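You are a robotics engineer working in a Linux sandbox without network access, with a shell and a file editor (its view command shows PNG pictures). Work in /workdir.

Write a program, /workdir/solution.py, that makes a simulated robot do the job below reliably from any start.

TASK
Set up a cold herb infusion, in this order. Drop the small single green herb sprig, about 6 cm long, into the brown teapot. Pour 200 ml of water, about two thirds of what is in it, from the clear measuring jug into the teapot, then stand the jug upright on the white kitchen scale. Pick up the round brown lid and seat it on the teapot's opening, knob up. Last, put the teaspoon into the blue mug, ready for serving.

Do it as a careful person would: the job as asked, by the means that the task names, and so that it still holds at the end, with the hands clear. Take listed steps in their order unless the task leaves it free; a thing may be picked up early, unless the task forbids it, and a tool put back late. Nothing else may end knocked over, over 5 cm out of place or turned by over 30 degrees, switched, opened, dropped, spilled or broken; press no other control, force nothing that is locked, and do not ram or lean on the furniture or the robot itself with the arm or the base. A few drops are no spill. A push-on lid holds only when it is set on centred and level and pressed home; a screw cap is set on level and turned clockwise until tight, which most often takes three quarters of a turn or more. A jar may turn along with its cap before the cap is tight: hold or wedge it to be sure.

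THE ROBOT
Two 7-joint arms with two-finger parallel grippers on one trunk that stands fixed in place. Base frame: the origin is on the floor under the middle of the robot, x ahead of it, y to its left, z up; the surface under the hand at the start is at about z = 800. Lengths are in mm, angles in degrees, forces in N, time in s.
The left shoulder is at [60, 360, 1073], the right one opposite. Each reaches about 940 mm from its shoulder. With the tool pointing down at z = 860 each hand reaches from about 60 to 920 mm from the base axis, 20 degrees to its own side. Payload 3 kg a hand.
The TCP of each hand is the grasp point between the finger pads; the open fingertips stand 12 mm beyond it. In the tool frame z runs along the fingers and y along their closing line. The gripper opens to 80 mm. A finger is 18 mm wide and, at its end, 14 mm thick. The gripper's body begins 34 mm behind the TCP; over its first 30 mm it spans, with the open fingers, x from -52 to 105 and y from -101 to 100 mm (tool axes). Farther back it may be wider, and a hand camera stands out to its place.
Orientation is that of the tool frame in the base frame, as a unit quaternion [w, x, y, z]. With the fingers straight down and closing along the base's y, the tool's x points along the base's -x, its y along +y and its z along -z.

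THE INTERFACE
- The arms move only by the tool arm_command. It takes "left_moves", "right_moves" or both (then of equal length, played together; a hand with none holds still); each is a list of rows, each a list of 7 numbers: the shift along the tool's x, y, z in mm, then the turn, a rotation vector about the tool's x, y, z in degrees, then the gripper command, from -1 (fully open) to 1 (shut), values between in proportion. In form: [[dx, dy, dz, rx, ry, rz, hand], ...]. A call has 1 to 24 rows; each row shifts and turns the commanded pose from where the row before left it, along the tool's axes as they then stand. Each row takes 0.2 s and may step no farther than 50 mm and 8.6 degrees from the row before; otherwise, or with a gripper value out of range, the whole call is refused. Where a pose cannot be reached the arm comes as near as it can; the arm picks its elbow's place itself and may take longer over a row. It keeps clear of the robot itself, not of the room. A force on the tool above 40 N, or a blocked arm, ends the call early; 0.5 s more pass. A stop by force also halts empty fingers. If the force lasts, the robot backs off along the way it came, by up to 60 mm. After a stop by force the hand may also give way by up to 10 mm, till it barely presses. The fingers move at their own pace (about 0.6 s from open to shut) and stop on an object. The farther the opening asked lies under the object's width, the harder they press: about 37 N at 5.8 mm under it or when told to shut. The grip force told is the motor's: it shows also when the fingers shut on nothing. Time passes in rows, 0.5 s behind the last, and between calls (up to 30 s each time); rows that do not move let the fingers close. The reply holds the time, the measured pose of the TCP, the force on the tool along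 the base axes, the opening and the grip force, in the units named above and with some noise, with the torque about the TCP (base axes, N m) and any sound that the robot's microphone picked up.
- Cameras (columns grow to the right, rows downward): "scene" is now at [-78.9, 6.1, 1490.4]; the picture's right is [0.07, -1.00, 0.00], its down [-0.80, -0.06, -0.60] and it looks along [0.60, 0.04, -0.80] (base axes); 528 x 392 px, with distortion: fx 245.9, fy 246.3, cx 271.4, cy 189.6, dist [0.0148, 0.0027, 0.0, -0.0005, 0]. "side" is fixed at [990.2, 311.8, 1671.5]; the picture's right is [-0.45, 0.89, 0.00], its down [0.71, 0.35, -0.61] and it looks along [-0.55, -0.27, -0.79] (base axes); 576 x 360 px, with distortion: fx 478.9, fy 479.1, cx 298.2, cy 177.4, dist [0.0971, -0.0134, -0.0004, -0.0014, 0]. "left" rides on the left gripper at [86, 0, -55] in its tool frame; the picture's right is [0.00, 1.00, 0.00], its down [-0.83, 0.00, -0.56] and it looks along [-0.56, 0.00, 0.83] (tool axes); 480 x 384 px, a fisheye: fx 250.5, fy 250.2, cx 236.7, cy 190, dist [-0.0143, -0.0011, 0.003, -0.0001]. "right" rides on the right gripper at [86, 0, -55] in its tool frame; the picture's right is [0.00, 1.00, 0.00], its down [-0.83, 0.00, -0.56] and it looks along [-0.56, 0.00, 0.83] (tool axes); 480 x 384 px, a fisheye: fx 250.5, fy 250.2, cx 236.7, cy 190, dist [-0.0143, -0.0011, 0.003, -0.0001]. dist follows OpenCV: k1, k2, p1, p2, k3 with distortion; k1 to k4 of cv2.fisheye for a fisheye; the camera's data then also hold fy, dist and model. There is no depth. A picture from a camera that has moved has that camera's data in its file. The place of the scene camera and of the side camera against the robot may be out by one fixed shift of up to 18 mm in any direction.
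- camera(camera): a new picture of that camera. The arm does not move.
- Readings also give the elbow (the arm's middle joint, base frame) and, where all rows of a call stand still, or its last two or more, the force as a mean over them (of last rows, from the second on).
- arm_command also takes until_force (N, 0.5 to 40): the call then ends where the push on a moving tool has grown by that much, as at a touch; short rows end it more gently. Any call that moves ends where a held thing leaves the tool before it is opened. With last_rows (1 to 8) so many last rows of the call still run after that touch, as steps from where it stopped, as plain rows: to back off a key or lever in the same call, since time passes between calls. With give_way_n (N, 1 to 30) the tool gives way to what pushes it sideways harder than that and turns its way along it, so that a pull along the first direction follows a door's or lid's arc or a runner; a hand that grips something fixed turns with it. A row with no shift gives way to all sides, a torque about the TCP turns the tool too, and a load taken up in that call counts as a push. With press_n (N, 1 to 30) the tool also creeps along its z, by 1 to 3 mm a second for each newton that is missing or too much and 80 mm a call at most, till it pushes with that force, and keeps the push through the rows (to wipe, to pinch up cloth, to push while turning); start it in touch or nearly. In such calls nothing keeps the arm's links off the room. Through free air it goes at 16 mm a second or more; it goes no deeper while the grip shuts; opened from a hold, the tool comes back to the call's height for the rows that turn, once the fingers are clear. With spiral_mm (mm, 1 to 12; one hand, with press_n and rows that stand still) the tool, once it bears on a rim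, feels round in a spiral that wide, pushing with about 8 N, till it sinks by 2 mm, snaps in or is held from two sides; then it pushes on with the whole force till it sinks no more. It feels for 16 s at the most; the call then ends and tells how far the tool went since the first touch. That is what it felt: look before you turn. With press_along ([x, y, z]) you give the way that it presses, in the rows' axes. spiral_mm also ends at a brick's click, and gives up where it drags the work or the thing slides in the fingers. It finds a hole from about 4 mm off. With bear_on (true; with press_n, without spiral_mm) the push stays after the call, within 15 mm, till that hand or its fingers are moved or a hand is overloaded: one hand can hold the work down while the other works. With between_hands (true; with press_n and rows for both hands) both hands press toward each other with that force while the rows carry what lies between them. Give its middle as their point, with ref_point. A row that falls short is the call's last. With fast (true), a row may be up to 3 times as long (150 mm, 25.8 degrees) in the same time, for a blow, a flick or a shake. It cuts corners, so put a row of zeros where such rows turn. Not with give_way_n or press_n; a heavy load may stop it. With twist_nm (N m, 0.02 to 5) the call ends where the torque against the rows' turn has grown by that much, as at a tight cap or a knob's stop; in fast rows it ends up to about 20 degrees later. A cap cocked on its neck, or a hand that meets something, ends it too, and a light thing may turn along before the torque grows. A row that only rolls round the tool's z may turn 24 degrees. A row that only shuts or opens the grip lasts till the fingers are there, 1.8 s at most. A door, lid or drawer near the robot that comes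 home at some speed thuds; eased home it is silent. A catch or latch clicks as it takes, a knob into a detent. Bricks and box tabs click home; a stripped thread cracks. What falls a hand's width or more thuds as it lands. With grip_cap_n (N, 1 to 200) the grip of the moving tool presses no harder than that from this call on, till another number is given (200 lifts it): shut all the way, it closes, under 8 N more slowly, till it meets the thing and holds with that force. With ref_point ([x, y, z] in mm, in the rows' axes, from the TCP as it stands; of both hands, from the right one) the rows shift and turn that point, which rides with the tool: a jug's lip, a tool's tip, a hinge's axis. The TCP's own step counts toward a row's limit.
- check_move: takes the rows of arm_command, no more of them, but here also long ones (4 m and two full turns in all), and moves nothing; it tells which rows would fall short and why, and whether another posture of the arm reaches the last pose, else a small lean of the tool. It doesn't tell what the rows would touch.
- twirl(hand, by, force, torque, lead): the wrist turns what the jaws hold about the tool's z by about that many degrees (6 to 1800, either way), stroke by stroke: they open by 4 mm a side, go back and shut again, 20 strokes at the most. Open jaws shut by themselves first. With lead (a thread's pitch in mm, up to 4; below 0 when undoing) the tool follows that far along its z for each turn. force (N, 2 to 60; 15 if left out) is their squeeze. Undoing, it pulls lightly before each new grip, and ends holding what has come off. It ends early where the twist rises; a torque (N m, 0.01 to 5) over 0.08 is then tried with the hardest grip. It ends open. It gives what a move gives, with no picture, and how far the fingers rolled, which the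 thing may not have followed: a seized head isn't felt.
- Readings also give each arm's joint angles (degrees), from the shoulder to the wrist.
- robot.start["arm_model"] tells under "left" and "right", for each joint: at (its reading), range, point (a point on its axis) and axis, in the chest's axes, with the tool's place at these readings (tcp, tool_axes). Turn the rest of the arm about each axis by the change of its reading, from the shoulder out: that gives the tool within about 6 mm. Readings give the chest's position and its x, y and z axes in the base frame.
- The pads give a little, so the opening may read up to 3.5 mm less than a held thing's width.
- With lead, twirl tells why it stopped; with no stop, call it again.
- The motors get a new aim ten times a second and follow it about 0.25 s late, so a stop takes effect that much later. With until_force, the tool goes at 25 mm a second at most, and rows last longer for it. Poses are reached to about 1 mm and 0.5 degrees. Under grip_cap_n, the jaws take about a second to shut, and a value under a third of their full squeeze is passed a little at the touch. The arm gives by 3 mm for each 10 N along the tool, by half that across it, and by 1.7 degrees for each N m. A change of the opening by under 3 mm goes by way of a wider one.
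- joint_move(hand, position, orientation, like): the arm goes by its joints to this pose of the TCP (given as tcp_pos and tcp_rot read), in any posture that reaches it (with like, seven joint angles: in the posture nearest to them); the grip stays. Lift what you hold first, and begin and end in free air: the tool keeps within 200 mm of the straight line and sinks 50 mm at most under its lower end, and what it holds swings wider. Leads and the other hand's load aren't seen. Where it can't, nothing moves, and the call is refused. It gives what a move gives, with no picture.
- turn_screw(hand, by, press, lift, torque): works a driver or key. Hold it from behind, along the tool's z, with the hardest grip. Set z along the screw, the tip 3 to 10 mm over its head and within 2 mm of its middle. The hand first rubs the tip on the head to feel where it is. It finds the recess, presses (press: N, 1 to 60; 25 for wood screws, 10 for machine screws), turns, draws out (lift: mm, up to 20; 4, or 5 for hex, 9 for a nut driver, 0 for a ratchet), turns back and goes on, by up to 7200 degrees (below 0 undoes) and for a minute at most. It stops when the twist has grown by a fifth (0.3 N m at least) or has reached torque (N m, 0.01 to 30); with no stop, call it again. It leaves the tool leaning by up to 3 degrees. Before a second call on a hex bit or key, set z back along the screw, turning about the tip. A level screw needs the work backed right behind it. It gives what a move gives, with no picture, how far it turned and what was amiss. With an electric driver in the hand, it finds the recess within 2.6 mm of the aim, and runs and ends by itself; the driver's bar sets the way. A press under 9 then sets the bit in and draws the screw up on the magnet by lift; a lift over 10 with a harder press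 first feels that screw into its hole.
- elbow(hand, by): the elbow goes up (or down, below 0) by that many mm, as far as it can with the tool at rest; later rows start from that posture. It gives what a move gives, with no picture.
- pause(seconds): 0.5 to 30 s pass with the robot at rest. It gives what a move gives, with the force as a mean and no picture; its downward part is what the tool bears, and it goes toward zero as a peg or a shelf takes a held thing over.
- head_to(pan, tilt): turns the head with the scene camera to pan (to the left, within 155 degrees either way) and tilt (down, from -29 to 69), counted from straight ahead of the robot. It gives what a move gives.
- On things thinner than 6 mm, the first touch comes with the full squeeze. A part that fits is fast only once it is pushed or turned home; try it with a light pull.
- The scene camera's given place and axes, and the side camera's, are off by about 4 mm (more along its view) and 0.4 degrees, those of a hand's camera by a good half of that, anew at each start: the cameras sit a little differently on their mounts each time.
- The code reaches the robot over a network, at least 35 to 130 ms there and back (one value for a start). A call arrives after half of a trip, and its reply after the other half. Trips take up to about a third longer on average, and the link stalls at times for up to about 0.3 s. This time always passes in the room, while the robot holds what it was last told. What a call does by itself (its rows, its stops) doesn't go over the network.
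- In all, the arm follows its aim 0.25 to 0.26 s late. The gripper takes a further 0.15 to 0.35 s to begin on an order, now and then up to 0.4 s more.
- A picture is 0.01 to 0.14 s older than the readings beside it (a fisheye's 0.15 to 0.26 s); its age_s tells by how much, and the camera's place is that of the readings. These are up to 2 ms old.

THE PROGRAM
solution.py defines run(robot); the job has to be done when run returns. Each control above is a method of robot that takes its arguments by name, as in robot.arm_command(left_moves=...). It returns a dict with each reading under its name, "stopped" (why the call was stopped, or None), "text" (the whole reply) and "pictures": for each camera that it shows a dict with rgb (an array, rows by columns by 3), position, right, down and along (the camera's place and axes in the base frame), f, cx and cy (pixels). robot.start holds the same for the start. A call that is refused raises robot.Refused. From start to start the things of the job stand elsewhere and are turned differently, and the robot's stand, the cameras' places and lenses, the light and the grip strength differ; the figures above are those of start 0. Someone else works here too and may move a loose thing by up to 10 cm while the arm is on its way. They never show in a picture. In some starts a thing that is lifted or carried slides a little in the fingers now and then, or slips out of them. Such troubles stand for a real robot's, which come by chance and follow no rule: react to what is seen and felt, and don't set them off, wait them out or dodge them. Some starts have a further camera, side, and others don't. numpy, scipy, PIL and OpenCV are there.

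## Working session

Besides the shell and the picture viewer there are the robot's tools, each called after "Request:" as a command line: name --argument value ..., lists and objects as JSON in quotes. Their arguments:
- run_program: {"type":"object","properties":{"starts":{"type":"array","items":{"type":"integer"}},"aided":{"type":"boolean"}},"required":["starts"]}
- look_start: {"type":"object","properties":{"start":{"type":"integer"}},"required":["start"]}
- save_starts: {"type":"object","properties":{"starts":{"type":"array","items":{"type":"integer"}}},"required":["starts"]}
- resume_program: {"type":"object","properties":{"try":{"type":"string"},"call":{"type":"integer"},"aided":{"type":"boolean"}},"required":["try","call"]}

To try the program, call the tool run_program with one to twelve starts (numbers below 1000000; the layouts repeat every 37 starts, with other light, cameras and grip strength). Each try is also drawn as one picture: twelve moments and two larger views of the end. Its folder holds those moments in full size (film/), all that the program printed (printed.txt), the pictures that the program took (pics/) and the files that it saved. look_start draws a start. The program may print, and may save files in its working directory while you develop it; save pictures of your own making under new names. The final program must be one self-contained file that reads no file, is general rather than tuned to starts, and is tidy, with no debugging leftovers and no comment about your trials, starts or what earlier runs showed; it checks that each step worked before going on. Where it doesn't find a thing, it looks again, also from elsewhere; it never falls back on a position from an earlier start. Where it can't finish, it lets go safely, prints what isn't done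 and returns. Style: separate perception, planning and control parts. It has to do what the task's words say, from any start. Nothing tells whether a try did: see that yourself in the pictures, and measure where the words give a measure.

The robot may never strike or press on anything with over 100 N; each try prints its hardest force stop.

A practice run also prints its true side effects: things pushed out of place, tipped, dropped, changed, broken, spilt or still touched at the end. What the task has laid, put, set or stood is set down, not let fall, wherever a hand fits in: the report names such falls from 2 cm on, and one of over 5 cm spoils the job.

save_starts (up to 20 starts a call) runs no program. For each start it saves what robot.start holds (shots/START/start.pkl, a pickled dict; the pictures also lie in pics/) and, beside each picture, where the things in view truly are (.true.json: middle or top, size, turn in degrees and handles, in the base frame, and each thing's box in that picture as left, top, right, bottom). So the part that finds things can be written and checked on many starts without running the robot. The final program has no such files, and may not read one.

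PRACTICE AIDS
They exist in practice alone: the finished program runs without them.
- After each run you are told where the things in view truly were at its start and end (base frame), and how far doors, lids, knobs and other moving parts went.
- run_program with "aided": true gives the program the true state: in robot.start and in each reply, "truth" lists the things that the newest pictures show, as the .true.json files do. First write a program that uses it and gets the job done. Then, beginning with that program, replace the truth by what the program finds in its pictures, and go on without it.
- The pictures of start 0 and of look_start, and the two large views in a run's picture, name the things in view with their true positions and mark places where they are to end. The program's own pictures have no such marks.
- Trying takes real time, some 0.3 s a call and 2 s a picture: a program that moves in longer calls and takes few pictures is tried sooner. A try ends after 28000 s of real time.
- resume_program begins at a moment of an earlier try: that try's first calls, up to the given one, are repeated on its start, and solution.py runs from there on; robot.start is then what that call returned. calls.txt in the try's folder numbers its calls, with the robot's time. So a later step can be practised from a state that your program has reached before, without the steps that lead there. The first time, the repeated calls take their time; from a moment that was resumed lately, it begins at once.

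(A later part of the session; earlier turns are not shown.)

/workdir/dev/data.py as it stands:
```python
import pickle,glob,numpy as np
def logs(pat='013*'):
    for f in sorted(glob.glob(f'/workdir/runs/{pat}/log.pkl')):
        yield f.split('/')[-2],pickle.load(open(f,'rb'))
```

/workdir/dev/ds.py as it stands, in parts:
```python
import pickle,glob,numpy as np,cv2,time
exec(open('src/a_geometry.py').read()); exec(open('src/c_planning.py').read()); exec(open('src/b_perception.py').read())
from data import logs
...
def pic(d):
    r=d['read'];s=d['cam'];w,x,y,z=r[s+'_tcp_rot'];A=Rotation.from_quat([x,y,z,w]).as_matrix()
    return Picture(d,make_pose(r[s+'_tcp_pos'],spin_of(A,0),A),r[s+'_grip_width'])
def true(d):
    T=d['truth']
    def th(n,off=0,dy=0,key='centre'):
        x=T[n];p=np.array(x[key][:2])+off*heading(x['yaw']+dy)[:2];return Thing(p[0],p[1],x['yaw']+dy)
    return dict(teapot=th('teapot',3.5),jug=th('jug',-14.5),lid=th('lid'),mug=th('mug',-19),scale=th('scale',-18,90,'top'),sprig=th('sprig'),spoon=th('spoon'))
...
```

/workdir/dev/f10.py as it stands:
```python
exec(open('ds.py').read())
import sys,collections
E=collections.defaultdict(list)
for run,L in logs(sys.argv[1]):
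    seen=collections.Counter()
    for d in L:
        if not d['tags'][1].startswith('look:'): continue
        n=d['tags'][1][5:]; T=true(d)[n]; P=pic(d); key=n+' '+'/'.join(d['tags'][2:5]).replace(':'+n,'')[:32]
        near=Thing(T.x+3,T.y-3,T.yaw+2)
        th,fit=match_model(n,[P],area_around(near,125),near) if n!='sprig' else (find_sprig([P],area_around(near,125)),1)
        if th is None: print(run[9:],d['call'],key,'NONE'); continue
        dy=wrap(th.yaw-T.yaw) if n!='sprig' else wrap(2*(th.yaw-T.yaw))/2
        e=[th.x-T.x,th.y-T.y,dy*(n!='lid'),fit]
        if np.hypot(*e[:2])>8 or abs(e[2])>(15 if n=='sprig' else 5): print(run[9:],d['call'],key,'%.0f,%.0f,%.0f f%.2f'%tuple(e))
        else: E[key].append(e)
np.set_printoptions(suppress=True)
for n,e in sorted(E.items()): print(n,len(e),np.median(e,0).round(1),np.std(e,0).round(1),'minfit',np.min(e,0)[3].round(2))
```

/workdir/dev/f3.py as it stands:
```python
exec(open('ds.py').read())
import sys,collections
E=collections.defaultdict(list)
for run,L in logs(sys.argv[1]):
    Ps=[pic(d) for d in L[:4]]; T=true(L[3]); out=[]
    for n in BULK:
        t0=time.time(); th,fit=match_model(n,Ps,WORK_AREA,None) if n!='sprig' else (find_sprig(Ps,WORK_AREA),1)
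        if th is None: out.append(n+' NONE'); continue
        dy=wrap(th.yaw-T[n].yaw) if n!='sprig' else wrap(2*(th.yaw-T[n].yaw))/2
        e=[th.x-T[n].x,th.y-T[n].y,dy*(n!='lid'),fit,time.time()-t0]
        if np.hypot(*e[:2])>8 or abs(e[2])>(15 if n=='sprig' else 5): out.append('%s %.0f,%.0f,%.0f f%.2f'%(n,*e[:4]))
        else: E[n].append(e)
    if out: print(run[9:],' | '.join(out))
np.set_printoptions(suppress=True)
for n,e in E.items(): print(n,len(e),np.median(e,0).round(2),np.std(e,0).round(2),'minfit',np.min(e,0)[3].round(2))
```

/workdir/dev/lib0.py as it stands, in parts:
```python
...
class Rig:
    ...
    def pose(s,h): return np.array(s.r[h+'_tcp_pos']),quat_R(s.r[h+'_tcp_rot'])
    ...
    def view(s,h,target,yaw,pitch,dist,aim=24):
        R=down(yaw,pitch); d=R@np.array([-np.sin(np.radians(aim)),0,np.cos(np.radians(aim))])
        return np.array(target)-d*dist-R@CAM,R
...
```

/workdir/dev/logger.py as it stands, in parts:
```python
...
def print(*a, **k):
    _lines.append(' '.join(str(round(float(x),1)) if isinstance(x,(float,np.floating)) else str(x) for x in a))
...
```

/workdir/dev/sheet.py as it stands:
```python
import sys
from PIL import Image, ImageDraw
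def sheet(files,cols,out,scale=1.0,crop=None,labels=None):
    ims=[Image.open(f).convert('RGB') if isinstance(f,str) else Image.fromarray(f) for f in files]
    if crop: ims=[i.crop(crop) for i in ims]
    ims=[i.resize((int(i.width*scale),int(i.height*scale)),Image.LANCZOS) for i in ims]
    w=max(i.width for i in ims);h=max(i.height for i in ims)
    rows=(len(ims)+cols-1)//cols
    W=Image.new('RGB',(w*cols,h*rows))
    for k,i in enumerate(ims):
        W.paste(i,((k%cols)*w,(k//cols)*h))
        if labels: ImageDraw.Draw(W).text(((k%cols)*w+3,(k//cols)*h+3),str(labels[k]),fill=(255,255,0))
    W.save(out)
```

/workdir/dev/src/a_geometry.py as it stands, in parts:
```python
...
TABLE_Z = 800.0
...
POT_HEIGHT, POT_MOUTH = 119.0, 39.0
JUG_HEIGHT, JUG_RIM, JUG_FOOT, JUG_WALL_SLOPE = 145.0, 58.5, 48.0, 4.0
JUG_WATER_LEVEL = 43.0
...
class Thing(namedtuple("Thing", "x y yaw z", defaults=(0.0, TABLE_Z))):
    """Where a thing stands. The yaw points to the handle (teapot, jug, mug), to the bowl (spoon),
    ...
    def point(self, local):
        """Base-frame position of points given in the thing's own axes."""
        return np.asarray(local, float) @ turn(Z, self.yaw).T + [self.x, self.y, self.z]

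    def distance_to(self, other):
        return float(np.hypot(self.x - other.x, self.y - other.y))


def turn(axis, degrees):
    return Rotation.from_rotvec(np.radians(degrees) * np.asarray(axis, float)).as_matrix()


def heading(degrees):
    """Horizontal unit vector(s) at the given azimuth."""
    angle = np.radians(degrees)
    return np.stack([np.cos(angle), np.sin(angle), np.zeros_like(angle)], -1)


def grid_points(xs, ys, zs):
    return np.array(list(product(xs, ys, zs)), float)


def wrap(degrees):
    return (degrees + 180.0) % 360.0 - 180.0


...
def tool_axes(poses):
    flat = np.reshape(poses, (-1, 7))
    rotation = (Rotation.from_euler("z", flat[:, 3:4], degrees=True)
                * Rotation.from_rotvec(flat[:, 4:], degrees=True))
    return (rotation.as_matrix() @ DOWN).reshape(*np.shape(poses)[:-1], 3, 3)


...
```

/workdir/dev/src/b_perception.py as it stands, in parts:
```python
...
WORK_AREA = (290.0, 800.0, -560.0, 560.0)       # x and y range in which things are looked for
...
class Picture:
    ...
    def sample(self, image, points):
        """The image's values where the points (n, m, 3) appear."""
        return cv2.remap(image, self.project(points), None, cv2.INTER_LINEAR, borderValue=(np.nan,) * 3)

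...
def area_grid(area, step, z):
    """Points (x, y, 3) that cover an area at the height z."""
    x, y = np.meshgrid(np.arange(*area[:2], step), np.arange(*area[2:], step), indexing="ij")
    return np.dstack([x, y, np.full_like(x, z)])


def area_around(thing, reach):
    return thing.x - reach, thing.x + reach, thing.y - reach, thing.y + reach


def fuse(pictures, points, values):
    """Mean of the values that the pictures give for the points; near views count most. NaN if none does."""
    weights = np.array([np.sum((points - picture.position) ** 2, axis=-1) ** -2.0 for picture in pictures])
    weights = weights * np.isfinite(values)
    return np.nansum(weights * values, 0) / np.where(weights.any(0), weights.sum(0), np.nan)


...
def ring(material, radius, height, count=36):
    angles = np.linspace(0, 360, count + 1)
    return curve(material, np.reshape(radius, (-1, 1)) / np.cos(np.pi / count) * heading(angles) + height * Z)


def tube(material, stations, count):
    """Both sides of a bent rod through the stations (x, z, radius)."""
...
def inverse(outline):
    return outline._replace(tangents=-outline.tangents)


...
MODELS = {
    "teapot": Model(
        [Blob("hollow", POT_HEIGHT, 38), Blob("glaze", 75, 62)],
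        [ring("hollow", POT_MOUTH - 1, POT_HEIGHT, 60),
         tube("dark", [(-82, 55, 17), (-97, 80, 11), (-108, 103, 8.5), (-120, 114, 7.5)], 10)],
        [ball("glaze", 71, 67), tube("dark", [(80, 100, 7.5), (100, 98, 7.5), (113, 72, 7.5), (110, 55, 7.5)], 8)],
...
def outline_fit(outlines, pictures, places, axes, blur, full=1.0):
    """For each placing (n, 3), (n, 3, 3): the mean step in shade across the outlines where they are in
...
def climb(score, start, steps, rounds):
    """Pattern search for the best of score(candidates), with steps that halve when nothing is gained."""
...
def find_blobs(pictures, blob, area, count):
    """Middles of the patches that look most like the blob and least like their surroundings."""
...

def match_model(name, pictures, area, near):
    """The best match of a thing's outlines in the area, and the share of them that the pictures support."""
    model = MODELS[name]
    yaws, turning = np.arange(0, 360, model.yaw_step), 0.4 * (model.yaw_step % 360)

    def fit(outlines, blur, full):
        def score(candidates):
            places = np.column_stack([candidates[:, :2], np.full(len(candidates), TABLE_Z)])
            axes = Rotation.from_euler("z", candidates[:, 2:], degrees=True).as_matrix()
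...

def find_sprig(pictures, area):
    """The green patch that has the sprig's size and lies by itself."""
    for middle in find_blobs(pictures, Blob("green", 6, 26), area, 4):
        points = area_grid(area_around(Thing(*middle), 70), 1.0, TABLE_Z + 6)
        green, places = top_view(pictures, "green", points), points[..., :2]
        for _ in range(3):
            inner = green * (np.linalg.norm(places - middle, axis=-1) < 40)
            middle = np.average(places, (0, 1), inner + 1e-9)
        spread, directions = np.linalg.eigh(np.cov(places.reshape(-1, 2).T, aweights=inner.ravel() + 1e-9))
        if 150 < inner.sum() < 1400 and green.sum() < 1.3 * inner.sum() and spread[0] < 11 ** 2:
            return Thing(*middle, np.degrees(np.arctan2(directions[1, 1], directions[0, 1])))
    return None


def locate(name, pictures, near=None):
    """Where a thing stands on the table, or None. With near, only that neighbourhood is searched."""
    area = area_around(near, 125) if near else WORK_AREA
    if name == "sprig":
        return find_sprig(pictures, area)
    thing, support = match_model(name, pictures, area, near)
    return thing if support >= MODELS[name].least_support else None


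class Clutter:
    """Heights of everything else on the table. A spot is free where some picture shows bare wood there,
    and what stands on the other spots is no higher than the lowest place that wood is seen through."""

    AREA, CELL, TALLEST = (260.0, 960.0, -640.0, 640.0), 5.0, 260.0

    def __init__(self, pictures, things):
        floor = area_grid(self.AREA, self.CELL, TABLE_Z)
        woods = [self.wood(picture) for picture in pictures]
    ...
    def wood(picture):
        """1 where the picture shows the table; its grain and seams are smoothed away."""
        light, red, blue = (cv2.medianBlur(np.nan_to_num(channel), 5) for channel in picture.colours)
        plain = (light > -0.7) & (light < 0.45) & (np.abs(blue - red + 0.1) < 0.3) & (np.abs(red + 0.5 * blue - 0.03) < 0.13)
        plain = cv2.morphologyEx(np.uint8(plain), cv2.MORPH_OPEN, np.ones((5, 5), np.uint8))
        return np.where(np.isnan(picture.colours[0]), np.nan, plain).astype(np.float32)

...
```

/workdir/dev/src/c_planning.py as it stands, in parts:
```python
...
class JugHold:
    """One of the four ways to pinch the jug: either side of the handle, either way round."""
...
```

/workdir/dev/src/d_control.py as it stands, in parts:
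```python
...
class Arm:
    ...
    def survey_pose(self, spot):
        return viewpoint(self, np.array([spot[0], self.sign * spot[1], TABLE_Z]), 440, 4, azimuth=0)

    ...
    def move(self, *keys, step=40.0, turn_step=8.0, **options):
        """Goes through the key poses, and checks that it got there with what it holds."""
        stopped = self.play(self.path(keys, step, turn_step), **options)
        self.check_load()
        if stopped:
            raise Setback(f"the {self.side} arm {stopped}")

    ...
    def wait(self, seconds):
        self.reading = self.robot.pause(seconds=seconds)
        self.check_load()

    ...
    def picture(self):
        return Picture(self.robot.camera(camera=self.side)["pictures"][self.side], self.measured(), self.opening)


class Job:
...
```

View /workdir/dev/v.png

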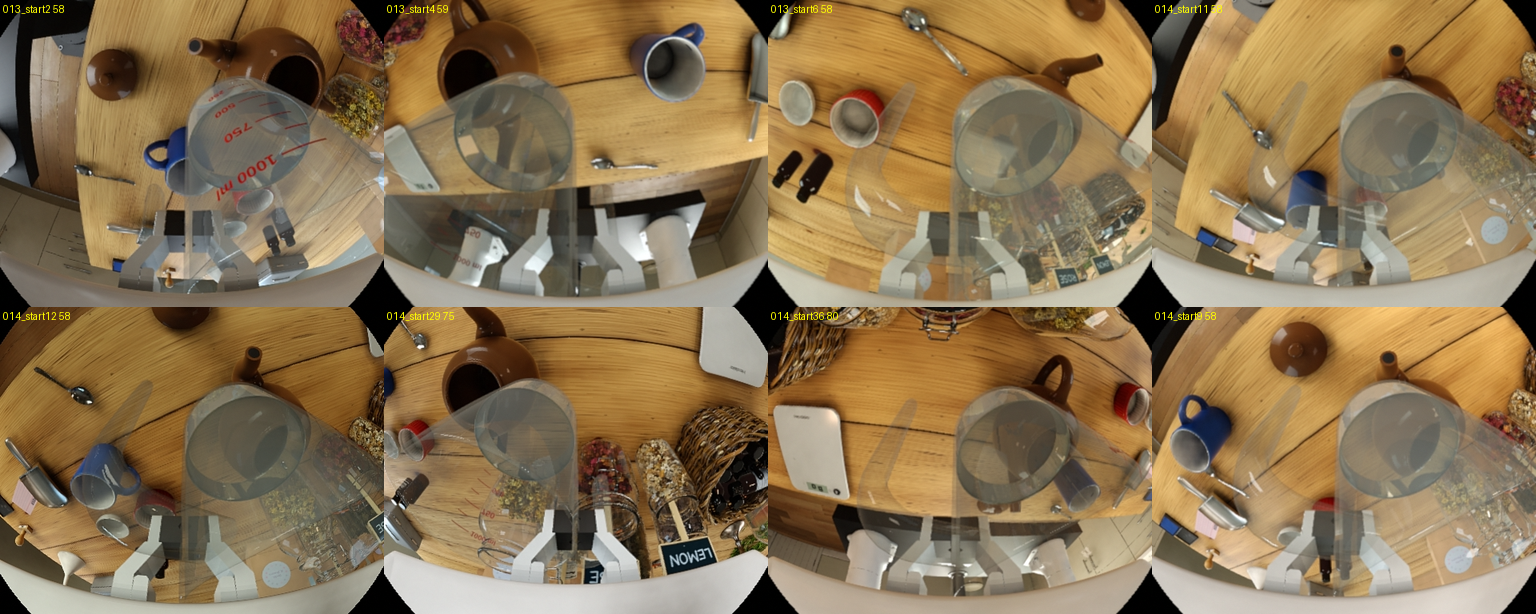

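```bash
cd /workdir/dev; python3 - <<'E'
s=open('src/b_perception.py').read()
i=s.index('def match_model'); j=s.index('def find_sprig')
s=s[:i]+'''class Matcher:
    """Fits a thing's outlines to pictures. Candidates are rows of x, y and yaw."""

    def __init__(self, name, pictures):
        self.model, self.pictures = MODELS[name], pictures
        self.yaws = np.arange(0, 360, self.model.yaw_step)
        self.turning = 0.4 * self.model.yaw_step * (len(self.yaws) > 1)

    def fit(self, candidates, outlines, blur, full):
        places = np.column_stack([candidates[:, :2], np.full(len(candidates), TABLE_Z)])
        axes = Rotation.from_euler("z", candidates[:, 2:], degrees=True).as_matrix()
        return outline_fit(outlines, self.pictures, places, axes, blur, full)

    def coarse(self, candidates):
        return self.fit(candidates, self.model.sharp + self.model.rough, 2.5, 0.5)

    def best_yaw(self, places):
        """The best candidate among places (n, yaws, 2) that go with the yaws."""
        candidates = np.column_stack([places.reshape(-1, 2), np.tile(self.yaws, len(places))])
        return candidates[np.argmax(self.coarse(candidates))]

    def approach(self, start):
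        return climb(self.coarse, start, (3, 3, self.turning), 6)[0]

    def settle(self, start):
        """The exact fit near start, and the share of its outlines that the pictures support."""
        best = climb(lambda candidates: self.fit(candidates, self.model.sharp, 1.0, 1.0),
                     self.approach(start), (1.5, 1.5, self.turning / 2), 12)[0]
        return Thing(*best), self.fit(best[None], self.model.sharp + self.model.rough, 1.2, 0.35)[0]

    def search(self, area):
        starts = []
        for blob in self.model.blobs:
            shifts = blob.radius / 5 * grid_points((-1, 0, 1), (-1, 0, 1), (0,))[:, None]
            for middle in find_blobs(self.pictures, blob, area, int(np.clip(160 / blob.radius, 3, 10))):
                starts.append(self.approach(self.best_yaw(middle + (shifts - blob.along * heading(self.yaws))[..., :2])))
        if not starts:
            return None, 0.0
        best = starts[np.argmax(self.coarse(np.array(starts)))]
        return self.settle(self.best_yaw(np.tile(best[:2], (1, len(self.yaws), 1))))


'''+s[j:]
i=s.index('def locate'); j=s.index('class Clutter')
s=s[:i]+'''def locate(name, pictures, near=None):
    """Where a thing stands on the table, or None. With near, only that neighbourhood is searched, and a
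    thing that is still there keeps about its yaw, even if its handle is out of view."""
    area = area_around(near, 125) if near else WORK_AREA
    if name == "sprig":
        return find_sprig(pictures, area)
    matcher = Matcher(name, pictures)
    thing, support = matcher.search(area)
    if near:
        tracked, its_support = matcher.settle(near[:3])
        if its_support + 0.1 > support or tracked.distance_to(thing) < 8:
            thing, support = tracked, its_support
    return thing if support >= matcher.model.least_support else None


'''+s[j:]
s+='''

# ---- Things in the hand --------------------------------------------------------------

# Outlines that show of a held thing, and how it can slip: ranges of the shifts along its own axes and
# of its swivel between the pads.
IN_HAND = {
    "jug": ([ring("glass", JUG_FOOT, 1), inverse(ring("glass", 42, 3)), tube("glass", [(0, 8, 49), (0, 100, 56)], 12)],
            (0, 0), (0, 0), (-4, 32), (-12, 12)),
    "lid": (MODELS["lid"].sharp, (-9, 9), (-6, 6), (-6, 6), (0, 0)),
    "spoon": (MODELS["spoon"].sharp, (-45, 30), (-3, 3), (0, 0), (-66, 66)),
}


def measure_hold(name, picture, hold):
    """How the thing now sits in the hand, and the share of its outlines that the picture supports."""
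    outlines, *ranges = IN_HAND[name]

    def holds(slips):
        return hold.place + slips[:, :3], hold.axes @ Rotation.from_euler("y", slips[:, 3:], degrees=True).as_matrix()

    def fit(slips, blur, full):
        places, axes = holds(slips)
        axes = tool_axes(picture.pose) @ axes.swapaxes(1, 2)
        return outline_fit(outlines, [picture], picture.pose[:3] - (axes @ places[..., None])[..., 0], axes, blur, full)

    slips = np.array(list(product(*[np.arange(low, high + 1, 3.0) for low, high in ranges])))
    best = slips[np.argmax(fit(slips, 3.5, 0.5) - np.linalg.norm(slips, axis=1) / 1000)]
    best = climb(lambda slips: fit(slips, 1.5, 1.0), best, [1.5 * (high > low) for low, high in ranges], 12)[0][None]
    return Hold(*(part[0] for part in holds(best))), fit(best, 1.5, 0.35)[0]


# ---- Results -------------------------------------------------------------------------

def mouth_points(pot):
    points = area_grid(area_around(pot, POT_MOUTH), 1.0, TABLE_Z + POT_HEIGHT)
    return points[np.hypot(points[..., 0] - pot.x, points[..., 1] - pot.y) < POT_MOUTH - 3][None]


def sprig_is_in(picture, pot):
    """In the dark of the brown teapot only the sprig is more green than red."""
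    colours = picture.sample(cv2.GaussianBlur(np.float32(picture.data["rgb"]), (0, 0), 2), mouth_points(pot))[0]
    red, green, blue = colours.T + 1
    return np.mean((green > 0.98 * red) & (green > 1.15 * blue)) > 0.012


def mouth_is_shut(picture, pot):
    return np.nanmean(picture.sample(picture.colours[0], mouth_points(pot)) < -1.9) < 0.02


def spoon_is_in(picture, mug):
    """The end of the handle shows beyond the mug's rim."""
    handle = tube("steel", [(45, 0, 4), (66, 0, 4.3)], 10)
    leans, azimuths = grid_points((24, 28, 32), np.arange(0, 360, 2), (0,))[:, :2].T
    axes = Rotation.from_euler("yz", np.column_stack([leans - 90, azimuths]), degrees=True).as_matrix()
    middles = mug.point((0, 0, 66)) + 12.5 * heading(azimuths)
    free_handle = np.abs(wrap(azimuths - mug.yaw)) > 18
    return outline_fit([handle], [picture], middles, axes, 1.2, 0.35)[free_handle].max()


# The display's digits, 5 x 7, with 0 to 9 for the share of ink.
DIGITS = None
'''
open('src/b_perception.py','w').write(s)
a=open('src/a_geometry.py').read()
a=a.replace('def turn(axis','''# How a hand holds a thing: the tool's place and axes in the thing's own axes.
Hold = namedtuple("Hold", "place axes")


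def turn(axis''',1); open('src/a_geometry.py','w').write(a)
f=open('f10.py').read().replace("match_model(n,[P],area_around(near,125),near) if n!='sprig' else (find_sprig([P],area_around(near,125)),1)","locate(n,[P],near),(Matcher(n,[P]).settle(near[:3])[1] if n!='sprig' else 1)").replace("        near=","        if n=='teapot' and P.opening<5 or n=='mug' or n=='spoon' and (abs(d['truth'][n]['centre'][2]-807)>4): continue\n        near="); open('f10.py','w').write(f)
f=open('f3.py').read().replace("match_model(n,Ps,WORK_AREA,None)","Matcher(n,Ps).search(WORK_AREA)"); open('f3.py','w').write(f)
E
cat > f11.py <<'E'
exec(open('ds.py').read())
import sys,re
for run,L in logs(sys.argv[1]):
    out=[]
    txt=open('/workdir/runs/%s/out.txt'%run).read(); m=re.search(r'pour plan (-?1) (-?1)',txt); H=JugHold(int(m[1]),int(m[2])); H=Hold(H.place,H.axes)
    for d in L:
        t=d['tags']; w=d['read'][d['cam']+'_grip_width']
        if t[1]=='take_jug' or t[1]=='look:teapot' and t[3]=='pour' or t[1]=='look:scale':
            P=pic(d); h,f=measure_hold('jug',P,H); out.append('J%.0f,%.0f f%.2f'%(h.place[2]-H.place[2],Rotation.from_matrix(H.axes.T@h.axes).as_rotvec(degrees=True)[1],f))
        if t[1]=='seat_lid' and w<25 and P.pose[2]<0: pass
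    d=[d for d in L if d['tags'][1]=='seat_lid'][0]; P=pic(d); A=tool_axes(P.pose); T=true(d)['lid']; z=d['truth']['lid']['centre'][2]-20
    H=Hold(np.array([0,0,38.]),A); h,f=measure_hold('lid',P,H); tp=P.pose[:3]-(T.x,T.y,z); out.append('L%s true%s f%.2f'%((A.T@h.place).round(1),(A.T@tp).round(1),f))
    a=[d for d in L if d['tags'][1]=='look:teapot' and d['tags'][4]=='drop_sprig'][-1]; b=[d for d in L if d['tags'][1]=='drop_sprig'][-1]
    c=[d for d in L if d['tags'][1]=='look:teapot' and d['tags'][4]=='seat_lid'][-1]; e=[d for d in L if d['tags'][1]=='seat_lid'][-1]
    out.append('sprig %d%d shut %d%d%d'%(*[sprig_is_in(pic(d),true(d)['teapot']) for d in(a,b)],*[mouth_is_shut(pic(d),true(d)['teapot']) for d in(b,c,e)]))
    S=[d for d in L if d['tags'][1]=='serve_spoon' and d['read']['right_grip_width']>9 and d['read']['right_grip_force']<1]
    if S: d=S[-1]; out.append('in %.2f (z%d) empty %.2f'%(spoon_is_in(pic(d),true(d)['mug']),d['truth']['spoon']['centre'][2],spoon_is_in(pic(L[3]),true(L[3])['mug'])))
    print(run[9:],' | '.join(out))
E
python3 f10.py '01[34]*'; python3 f11.py '01[34]*'
```

```text
2 52 jug take_jug/pour_water/attempt -2,-1,6 f0.50
4 52 jug take_jug/pour_water/attempt -1,-1,6 f0.55
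6 52 jug take_jug/pour_water/attempt -0,-2,5 f0.53
6 102 teapot follow/over_pot/seat_lid -2,-3,11 f0.77
11 103 teapot follow/over_pot/seat_lid 2,-0,9 f0.73
24 49 jug take_jug/pour_water/attempt 0,-2,6 f0.71
24 255 spoon pick/take_spoon/shift_spoon NONE
29 17 sprig pick/drop_sprig/attempt -9,-24,1 f1.00
29 69 jug take_jug/pour_water/attempt NONE
54 210 spoon follow/pick/take_spoon -1,-4,6 f0.81
54 215 spoon pick/take_spoon/shift_spoon 8,-3,1 f0.66
9 201 spoon follow/pick/take_spoon NONE
9 203 spoon follow/pick/take_spoon -10,0,-2 f0.84
9 206 spoon pick/take_spoon/shift_spoon NONE
jug follow/take_jug/pour_water 14 [-0.6 -1.5  0.1  0.7] [2.  1.3 0.9 0. ] minfit 0.64
jug take_jug/pour_water/attempt 23 [-1.2  0.5 -0.6  0.6] [1.4 3.  2.5 0.1] minfit 0.46
lid follow/pick/seat_lid 15 [-0.4  0.   0.   0.8] [1.9 1.9 0.  0.1] minfit 0.66
lid pick/seat_lid/attempt 15 [-2.3 -0.5  0.   0.8] [2.2 1.9 0.  0.1] minfit 0.63
scale follow/stand_jug/pour_water 14 [-1.  -0.8 -0.1  0.9] [2.3 1.6 0.3 0.1] minfit 0.67
spoon follow/pick/take_spoon 55 [0.  0.  0.1 1. ] [2.2 1.5 0.9 0. ] minfit 0.73
spoon pick/take_spoon/serve_spoon 31 [ 0.6 -0.4  0.1  0.9] [2.8 1.5 0.8 0. ] minfit 0.76
spoon pick/take_spoon/shift_spoon 18 [0.1 0.6 0.1 0.9] [2.2 1.8 0.8 0.1] minfit 0.65
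sprig follow/pick/drop_sprig 17 [-0.3 -0.5  2.2  1. ] [2.4 2.1 0.9 0. ] minfit 1.0
sprig pick/drop_sprig/attempt 16 [ 0.2 -0.4  2.   1. ] [2.7 2.  1.1 0. ] minfit 1.0
teapot follow/over_pot/drop_sprig 14 [-0.4 -1.5 -0.3  0.8] [1.8 2.  0.6 0.1] minfit 0.65
teapot follow/over_pot/seat_lid 12 [-1.8 -0.1  1.9  0.7] [1.6 1.9 1.3 0.1] minfit 0.48
2 J-7,-2 f0.32 | J-6,-2 f0.29 | J-3,-2 f0.23 | J23,10 f0.36 | L[ -2.6   0.4 -43. ] true[  0.    0.2 -38.3] f0.77 | sprig 00 shut 001
3 J6,-2 f0.26 | J28,8 f0.24 | J-3,14 f0.26 | J-4,4 f0.21 | L[  0.1   0.2 -42.1] true[  1.6   0.1 -38.5] f0.76 | sprig 00 shut 001 | in 0.99 (z866) empty 0.31
4 J33,-6 f0.24 | J50,-6 f0.22 | J26,-11 f0.22 | J42,-7 f0.19 | L[ -2.   -0.9 -39.4] true[ -0.5  -0.2 -38.1] f0.73 | sprig 00 shut 001
5 J10,0 f0.16 | J8,-0 f0.16 | J-2,-2 f0.14 | J39,-4 f0.23 | L[ -0.1  -1.3 -39.2] true[  0.6   0.1 -38.1] f0.89 | sprig 00 shut 001
6 J5,-1 f0.22 | J8,0 f0.17 | J6,-1 f0.10 | J8,-7 f0.19 | L[ -3.2   2.  -36.6] true[  0.7   0.4 -38.6] f0.71 | sprig 00 shut 001 | in 0.93 (z866) empty 0.42
7 J-8,-3 f0.29 | J17,9 f0.32 | J20,-9 f0.23 | J29,-6 f0.26 | L[ -4.5  -1.3 -37.3] true[ -0.   -0.3 -38. ] f0.80 | sprig 00 shut 001
11 J7,1 f0.18 | J-5,-1 f0.23 | J-0,-1 f0.25 | J29,-3 f0.19 | L[  2.7   0.2 -39.4] true[ -0.4  -0.1 -37.4] f0.65 | sprig 00 shut 001 | in 0.81 (z865) empty 0.34
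12 J-1,-1 f0.16 | J1,-2 f0.16 | J1,-2 f0.21 | J36,-4 f0.22 | L[ -4.3   0.1 -33.2] true[ -0.7   0.3 -38. ] f0.65 | sprig 00 shut 001
24 J-10,10 f0.31 | J-7,-2 f0.19 | J-4,-2 f0.12 | J33,-5 f0.27 | L[  1.3   3.2 -46. ] true[ -0.7   0.1 -38.8] f0.75 | sprig 00 shut 001 | in 0.92 (z866) empty 0.46
28 J13,0 f0.17 | J5,-1 f0.18 | J2,-1 f0.13 | J11,-5 f0.16 | L[ -0.4  -3.4 -38.9] true[ -0.8   0.2 -38.4] f0.70 | sprig 00 shut 001
29 J-2,7 f0.25 | J2,-1 f0.28 | J13,-2 f0.13 | J12,0 f0.44 | L[ -2.3  -0.6 -36.6] true[ -0.1  -0.3 -37.1] f0.69 | sprig 01 shut 001 | in 0.59 (z866) empty 0.41
36 J-0,-0 f0.24 | J-2,0 f0.21 | J-5,-1 f0.26 | J2,-3 f0.24 | L[  2.1   0.5 -43.2] true[ -1.   -0.3 -39.2] f0.72 | sprig 00 shut 001 | in 0.96 (z867) empty 0.21
54 J31,-7 f0.19 | J4,-2 f0.24 | J7,8 f0.23 | J45,-5 f0.21 | L[ -1.8   0.6 -41.9] true[  0.1  -0.3 -37.8] f0.73 | sprig 00 shut 001
9 J0,8 f0.20 | J8,9 f0.16 | J9,-2 f0.16 | J46,-5 f0.23 | L[ -4.2   1.3 -40.2] true[ -0.2   0.4 -37.5] f0.71 | sprig 00 shut 001
```

```bash
cd /workdir/dev; cat > f12.py <<'E'
exec(open('ds.py').read())
import sys,re
IN_HAND['jug']=([ring("glass", 51.3, JUG_WATER_LEVEL,48),tube("glass", [(0, 5, 49), (0, 100, 56)], 10)],(-3,3),(-3,3),(-9,42),(-3,3))
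for run,L in logs(sys.argv[1]):
    out=[]
    txt=open('/workdir/runs/%s/out.txt'%run).read(); m=re.search(r'pour plan (-?1) (-?1)',txt); H=JugHold(int(m[1]),int(m[2])); H=Hold(H.place,H.axes)
    for d in L:
        t=d['tags']
        if t[1]=='take_jug' or t[1]=='look:teapot' and t[3]=='pour':
            P=pic(d); h,f=measure_hold('jug',P,H); out.append('J%s,%.0f f%.2f'%((h.place-H.place).round().astype(int),Rotation.from_matrix(H.axes.T@h.axes).as_rotvec(degrees=True)[1],f))
    a=[d for d in L if d['tags'][1]=='look:teapot' and d['tags'][4]=='drop_sprig'][-1]; b=[d for d in L if d['tags'][1]=='drop_sprig'][-1]
    for d in(a,b):
        P=pic(d); c=P.sample(cv2.GaussianBlur(np.float32(d['rgb']),(0,0),1.5),mouth_points(true(d)['teapot']))[0]+2
        q=np.log(c[:,1]/c[:,0]); q=q[np.isfinite(q)]; out.append('%.2f %.2f'%(np.percentile(q,98.5),np.percentile(q,98.5)-np.median(q)))
    print(run[9:],' | '.join(out))
E
python3 f12.py '01[34]*'
```

```text
2 J[ 2  7 -1],3 f0.79 | J[-8 -9 32],-7 f0.50 | J[ 2  3 -3],-2 f0.62 | -0.35 0.28 | -0.02 0.53
3 J[ 3 10  1],3 f0.69 | J[-6 -2 32],-10 f0.38 | J[-4  7  0],1 f0.62 | -0.74 0.34 | -0.23 0.80
4 J[  4 -10  -4],3 f0.82 | J[-6  5 21],-8 f0.41 | J[  6 -11  -3],2 f0.73 | -0.48 0.25 | -0.03 0.59
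5 J[  3 -10  -2],4 f0.79 | J[ 1 -8  6],-2 f0.47 | J[  3 -14  -3],5 f0.77 | -0.71 0.25 | -0.14 0.79
6 J[-7  4 -5],2 f0.71 | J[  6 -18  32],-12 f0.47 | J[-14   7 -11],1 f0.70 | -0.51 0.30 | -0.05 0.69
7 J[ 4  6 -1],2 f0.73 | J[-4 -6 34],-6 f0.56 | J[ 0  7 -5],-1 f0.69 | -0.71 0.25 | -0.23 0.72
11 J[-3  3  2],2 f0.77 | J[-4  3 -2],-1 f0.75 | J[-9  2 -9],-3 f0.75 | -0.65 0.22 | -0.11 0.63
12 J[-5  3 -2],1 f0.72 | J[-7  4 -2],2 f0.72 | J[  2 -12  34],-8 f0.50 | -0.33 0.29 | -0.03 0.59
24 J[4 0 6],2 f0.79 | J[ -1 -10  -4],0 f0.79 | J[  0 -11  -2],1 f0.80 | -0.52 0.26 | -0.03 0.69
28 J[-8  4 -2],2 f0.72 | J[-13   3  -8],-3 f0.61 | J[  4 -17  39],-10 f0.48 | -0.56 0.22 | -0.13 0.59
29 J[ 1 -6  7],3 f0.75 | J[ -1 -10  24],0 f0.81 | J[ -2 -10  20],-1 f0.71 | -0.40 0.28 | 0.08 0.70
36 J[-1 -1  2],0 f0.73 | J[-1 -4 -1],-3 f0.62 | J[-12   7   0],6 f0.66 | -0.46 0.20 | -0.02 0.58
54 J[ -9 -12  34],-10 f0.62 | J[-10 -15  34],-12 f0.56 | J[-10 -12  36],-10 f0.57 | -0.49 0.25 | -0.03 0.66
9 J[-6  6  0],2 f0.71 | J[-4  1 -1],-2 f0.67 | J[-8  7 -6],-1 f0.69 | -0.63 0.24 | -0.08 0.69
```

```bash
cd /workdir/dev; python3 - <<'E'
s=open('src/b_perception.py').read()
i=s.index('IN_HAND = {'); j=s.index('# ---- Results')
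s=s[:i]+'''IN_HAND = {
    "jug": ([ring("glass", 51.3, JUG_WATER_LEVEL, 48), tube("glass", [(0, 5, 49), (0, 100, 56)], 10)],
            (-9, 9), (-9, 9), (-6, 6), (0, 0)),
    "lid": (MODELS["lid"].sharp, (-9, 9), (-6, 6), (-6, 6), (0, 0)),
    "spoon": (MODELS["spoon"].sharp, (-45, 30), (-3, 3), (0, 0), (-66, 66)),
}


def held_fit(name, picture, hold, blur=2.0, full=0.35):
    """How well the picture supports each hold, given as places (n, 3) and axes (n, 3, 3) or singly."""
    axes = tool_axes(picture.pose) @ np.reshape(hold.axes, (-1, 3, 3)).swapaxes(1, 2)
    places = picture.pose[:3] - (axes @ np.reshape(hold.place, (-1, 3, 1)))[..., 0]
    return outline_fit(IN_HAND[name][0], [picture], places, axes, blur, full)


def measure_hold(name, picture, hold):
    """How the thing really sits in the hand, and the share of its outlines that the picture supports."""
    ranges = IN_HAND[name][1:]

    def slipped(slips):
        return Hold(hold.place + slips[..., :3], hold.axes @ Rotation.from_rotvec(slips[..., 3:] * Y, degrees=True).as_matrix())

    slips = np.array(list(product(*[np.arange(low, high + 1, 3.0) for low, high in ranges])))
    best = slips[np.argmax(held_fit(name, picture, slipped(slips), 3.5, 0.5) - np.linalg.norm(slips, axis=1) / 1000)]
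    best = climb(lambda slips: held_fit(name, picture, slipped(slips), 1.5, 1.0), best,
                 [1.5 * (high > low) for low, high in ranges], 10)[0]
    return slipped(best), held_fit(name, picture, slipped(best))[0]


'''+s[j:]
open('src/b_perception.py','w').write(s)
E
cat > f12.py <<'E'
exec(open('ds.py').read())
import sys,re
for run,L in logs(sys.argv[1]):
    out=[]
    txt=open('/workdir/runs/%s/out.txt'%run).read(); m=re.search(r'pour plan (-?1) (-?1)',txt); H=JugHold(int(m[1]),int(m[2])); H=Hold(H.place,H.axes); h=None
    for d in L:
        t=d['tags']
        if t[1]=='take_jug' or t[1]=='look:teapot' and t[3]=='pour':
            P=pic(d)
            if h is None: h,f=measure_hold('jug',P,H); out.append('J%s f%.2f'%((h.place-H.place).round().astype(int),f))
            else: out.append('%.2f'%held_fit('jug',P,h,3.0)[0])
    a=[d for d in L if d['tags'][1]=='look:teapot' and d['tags'][4]=='drop_sprig'][-1]; b=[d for d in L if d['tags'][1]=='drop_sprig'][-1]
    for d in(a,b):
        P=pic(d); c=P.sample(cv2.GaussianBlur(np.float32(d['rgb']),(0,0),3),mouth_points(true(d)['teapot']))[0]; c=c[np.isfinite(c[:,0])]+1
        q=np.log(c[:,1]/c[:,0]); q2=np.log(c[:,1]**2/c[:,0]/c[:,2]); out.append('%.2f %.2f %.2f'%(np.percentile(q,99)-np.median(q),np.percentile(q2,99)-np.median(q2),np.percentile(q2,99)))
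    for k,d in enumerate(L):
        if d['tags'][1]=='take_spoon' and d['tags'][2]=='serve_spoon':
            e=L[k-1]; Q=pic(e); T=true(e)['spoon']; B=turn(Z,-T.yaw); H=Hold(B@(Q.pose[:3]-T.point((0,0,0))),B@tool_axes(Q.pose))
            h,f=measure_hold('spoon',pic(d),H); out.append('S%s,%.0f f%.2f t%d'%((h.place-H.place).round().astype(int)[:2],Rotation.from_matrix(H.axes.T@h.axes).as_rotvec(degrees=True)[1],f,d['truth']['spoon']['tilt']))
    print(run[9:],' | '.join(out)[:190])
E
python3 f12.py '01[34]*'
```

```text
2 J[ -3  14 -10] f0.78 | 0.62 | 0.60 | 0.25 0.42 0.08 | 0.61 0.98 0.72
3 J[0 7 0] f0.64 | 0.37 | 0.61 | 0.47 0.61 0.34 | 0.78 0.98 0.89 | S[-8 -1],49 f0.92 t50
4 J[  3 -10  -8] f0.86 | 0.64 | 0.81 | 0.34 0.55 0.22 | 0.68 1.20 0.99
5 J[ 0 -6 -4] f0.83 | 0.64 | 0.80 | 0.27 0.54 0.19 | 0.81 1.21 0.97
6 J[-6  2 -6] f0.70 | 0.48 | 0.68 | 0.38 0.41 0.28 | 0.74 1.22 1.12 | S[-16  -2],34 f0.85 t26
7 J[ 0 12 -6] f0.83 | 0.70 | 0.87 | 0.35 0.57 0.14 | 0.74 1.18 0.84
11 J[-4  2 -1] f0.83 | 0.93 | 0.92 | 0.29 0.41 0.13 | 0.73 1.22 0.93 | S[2 0],4 f0.75 t1
12 J[-4  1 -3] f0.70 | 0.65 | 0.59 | 0.24 0.51 0.23 | 0.71 1.22 1.01 | S[-48  -1],-32 f0.39 t1
24 J[2 3 5] f0.73 | 0.62 | 0.59 | 0.33 0.47 0.24 | 0.74 1.00 1.05 | S[-12   0],34 f0.76 t20 | S[-2  1],-1 f0.97 t0
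28 J[-14   3  -7] f0.76 | 0.69 | 0.74 | 0.31 0.44 0.07 | 0.70 1.21 0.91
29 J[ -2 -11  -1] f0.83 | 0.47 | 0.63 | 0.27 0.35 0.04 | 0.85 1.45 1.15 | S[-35  -4],-41 f0.45 t2
36 J[-1 -1  2] f0.76 | 0.64 | 0.57 | 0.23 0.49 0.19 | 0.67 1.11 0.98 | S[-2  1],0 f0.90 t0
54 J[ 0  8 -2] f0.72 | 0.32 | 0.60 | 0.40 0.56 0.19 | 0.74 1.15 1.05 | S[-46  -1],60 f0.74 t176 | S[-29   0],57 f0.69 t13
9 J[-4  3 -1] f0.68 | 0.66 | 0.67 | 0.33 0.46 0.14 | 0.76 1.13 0.96
```

```bash
cd /workdir/dev; python3 - <<'E'
s=open('src/b_perception.py').read()
s=s.replace('''def digit_template(digit):
    sheet = cv2.putText(np.zeros((200, 200), np.uint8), str(digit), (30, 160), cv2.FONT_HERSHEY_SIMPLEX, 5, 255, 20)''','''def digit_template(digit):
    font = cv2.FONT_HERSHEY_COMPLEX if digit in (1, 3) else cv2.FONT_HERSHEY_SIMPLEX    # the nearer shape
    sheet = cv2.putText(np.zeros((200, 200), np.uint8), str(digit), (30, 160), font, 5, 255, 20)''').replace('fits[row, column] > 0.5','fits[row, column] > 0.68')
open('src/b_perception.py','w').write(s)
E
python3 f13.py
cat > f14.py <<'E'
exec(open('ds.py').read())
import sys
ims=[]
for run,L in logs(sys.argv[1]):
    if run.split('start')[1] not in sys.argv[2:]: continue
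    Ps=[pic(d) for d in L if d['tags'][1]=='survey'][:4]; T=true(L[3]); t0=time.time(); C=Clutter(Ps,T); print(time.time()-t0)
    G=area_grid(C.AREA,2.0,800.); v=np.nan_to_num(np.dstack([fuse(Ps,G,[P.sample(np.float32(P.data['rgb'][...,c]),G) for P in Ps]) for c in range(3)]))
    ims.append(np.uint8(v)); h=cv2.resize(C.heights,v.shape[1::-1],interpolation=cv2.INTER_NEAREST)
    c=cv2.applyColorMap(np.uint8(np.clip(h,0,255)),cv2.COLORMAP_TURBO)[...,::-1]; ims.append(np.where((h>0)[...,None],c,np.uint8(v*.6)))
    P=Ps[1]; ims.append(np.uint8(P.data['rgb']*(0.35+0.65*(1-np.nan_to_num(C.wood(P))))[...,None])[:350])
sheet(ims,3,'v.png')
E
python3 f14.py '01[34]*' 2 3 29 54
```

```text
2 263 0.93/0.65 0.95/0.88 0.85/0.72 | empty None [0.92 0.33 0.7 ]
3 259 0.95/0.64 0.89/0.80 0.95/0.77 | empty None [0.92 0.37 0.7 ]
4 266 0.95/0.69 0.95/0.88 0.96/0.89 | empty None [0.69 0.62 0.59]
5 262 0.94/0.68 0.94/0.87 0.94/0.67 | empty None [0.91 0.36 0.74]
6 266 0.95/0.64 0.95/0.86 0.95/0.87 | empty None [0.83 0.31 0.68]
7 260 0.96/0.64 0.92/0.85 0.92/0.79 | empty None [0.93 0.36 0.71]
11 263 0.94/0.65 0.95/0.82 0.92/0.79 | empty None [0.93 0.34 0.68]
12 267 0.91/0.58 0.91/0.86 0.95/0.63 | empty None [0.88 0.34 0.68]
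24 256 0.92/0.66 0.92/0.77 0.95/0.83 | empty None [0.9  0.34 0.69]
28 262 0.95/0.63 0.93/0.86 0.95/0.59 | empty None [0.9  0.32 0.68]
29 271 0.94/0.62 0.94/0.63 0.95/0.60 | empty None [0.95 0.35 0.69]
36 253 0.91/0.68 0.91/0.77 0.88/0.74 | empty None [0.7  0.36 0.55]
54 257 0.92/0.68 0.90/0.78 0.96/0.58 | empty None [0.9  0.31 0.72]
9 263 0.94/0.63 0.93/0.83 0.89/0.76 | empty None [0.91 0.31 0.71]
1.766303300857544
1.369504451751709
1.7207341194152832
1.6594901084899902
```

View /workdir/dev/v.png

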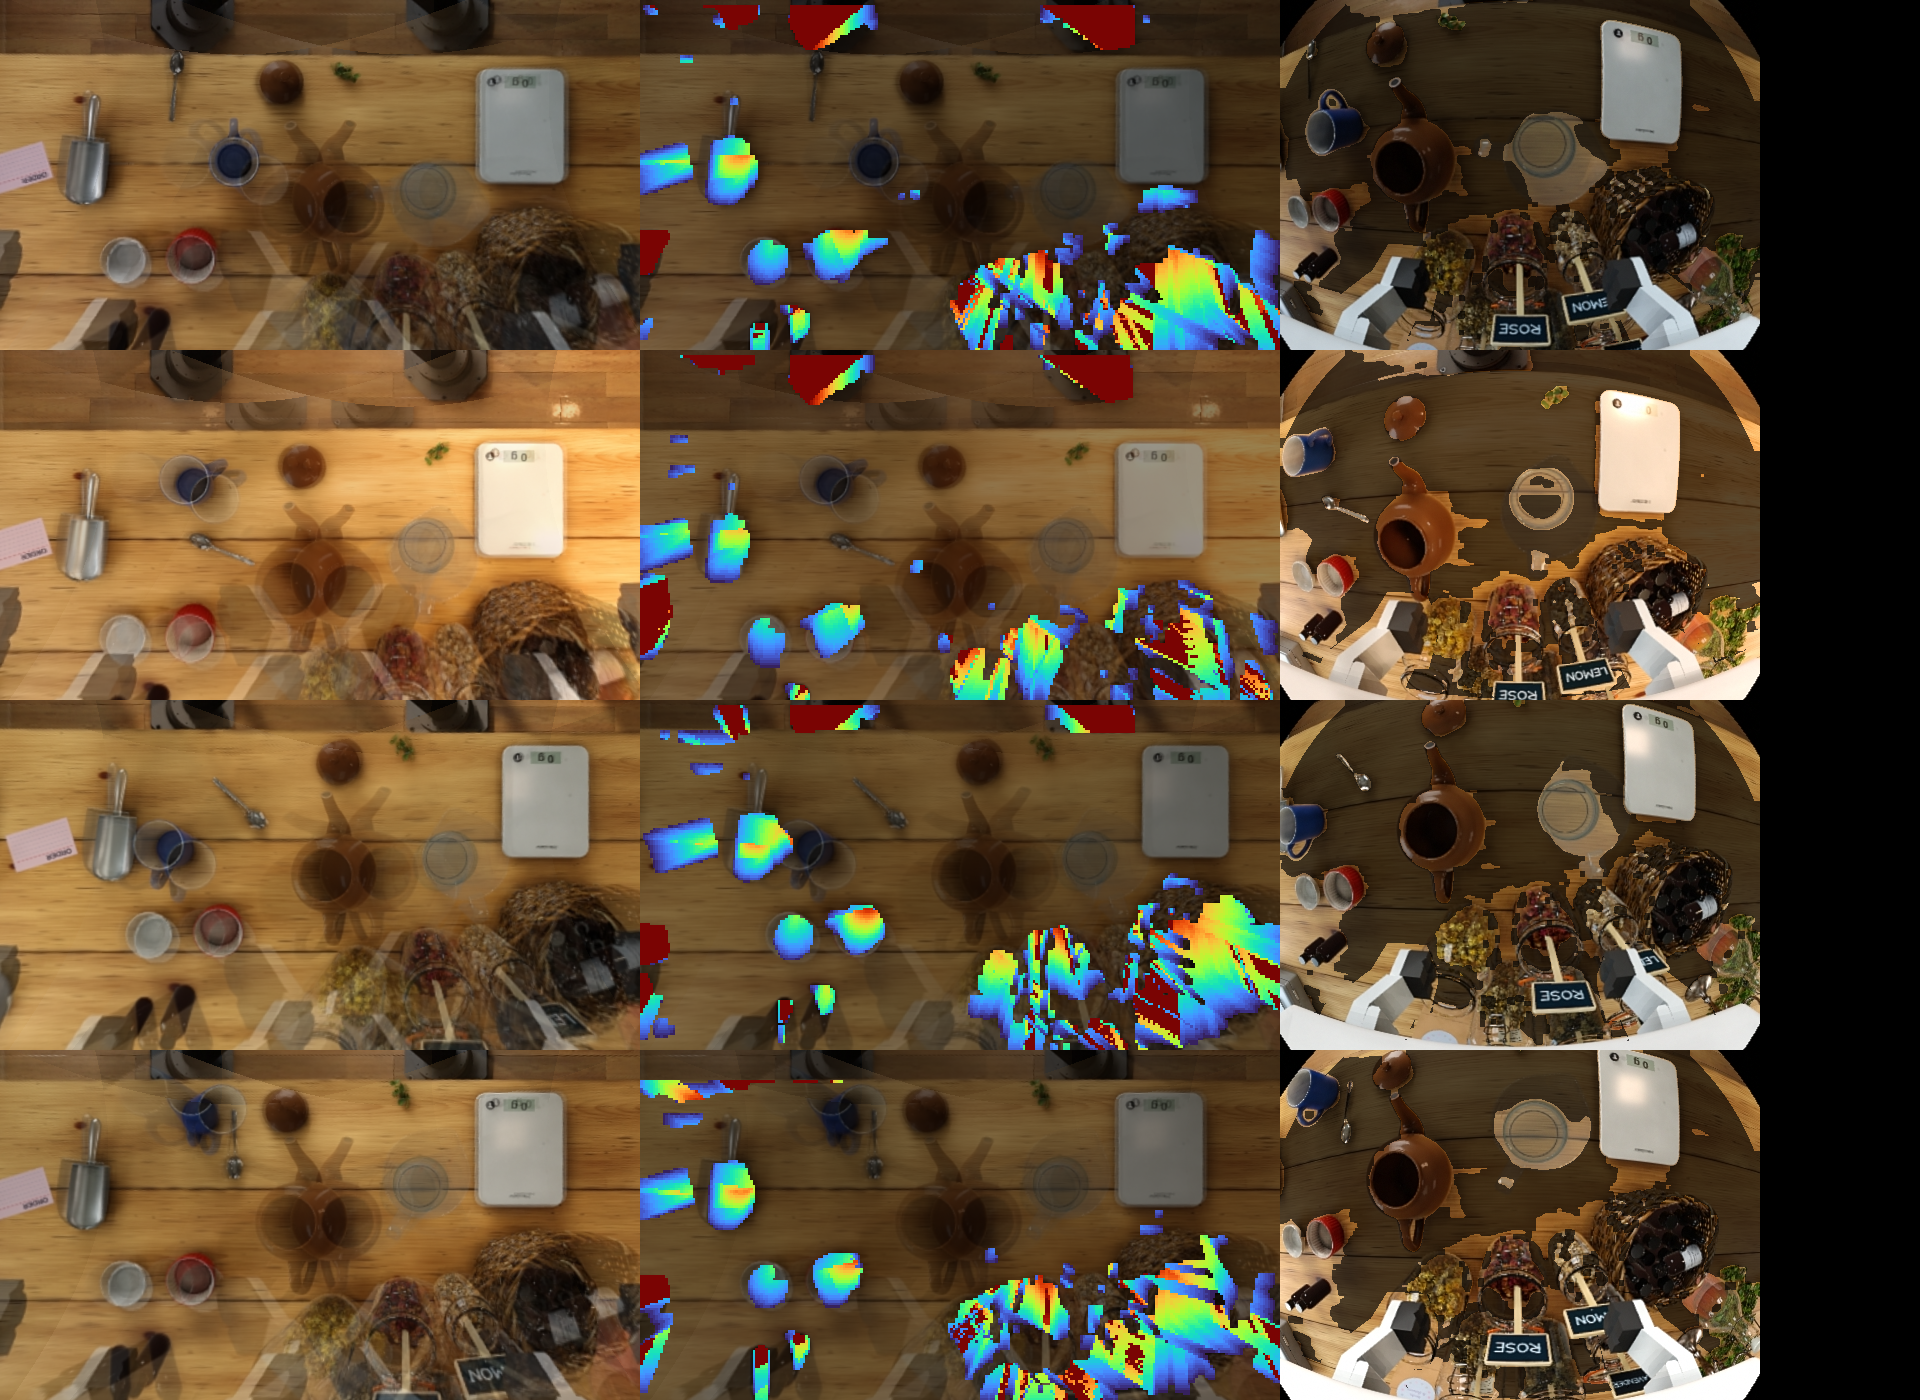

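```bash
cd /workdir/dev
cat exp.sh; cat > e2.py <<'E'
def run(robot):
    job = Job(robot)
    for arm in job.arms:
        for x, y in ((460, 130), (520, 130), (640, 330), (700, 330)):
            arm.move(arm.survey_pose((x, y)))
            arm.picture()
            if x == 640:
                arm.wait(0.5); arm.picture()
        arm.move(arm.survey_pose((470, 400)))
E
./exp.sh e2.py
```

```text
#!/bin/bash
# exp.sh file : aided build with run() replaced by the file
cd /workdir/dev
cat src/a_geometry.py aided_stub.py src/c_planning.py src/d_control.py $1 logger.py > ../solution.py; python3 -m py_compile ../solution.py
```

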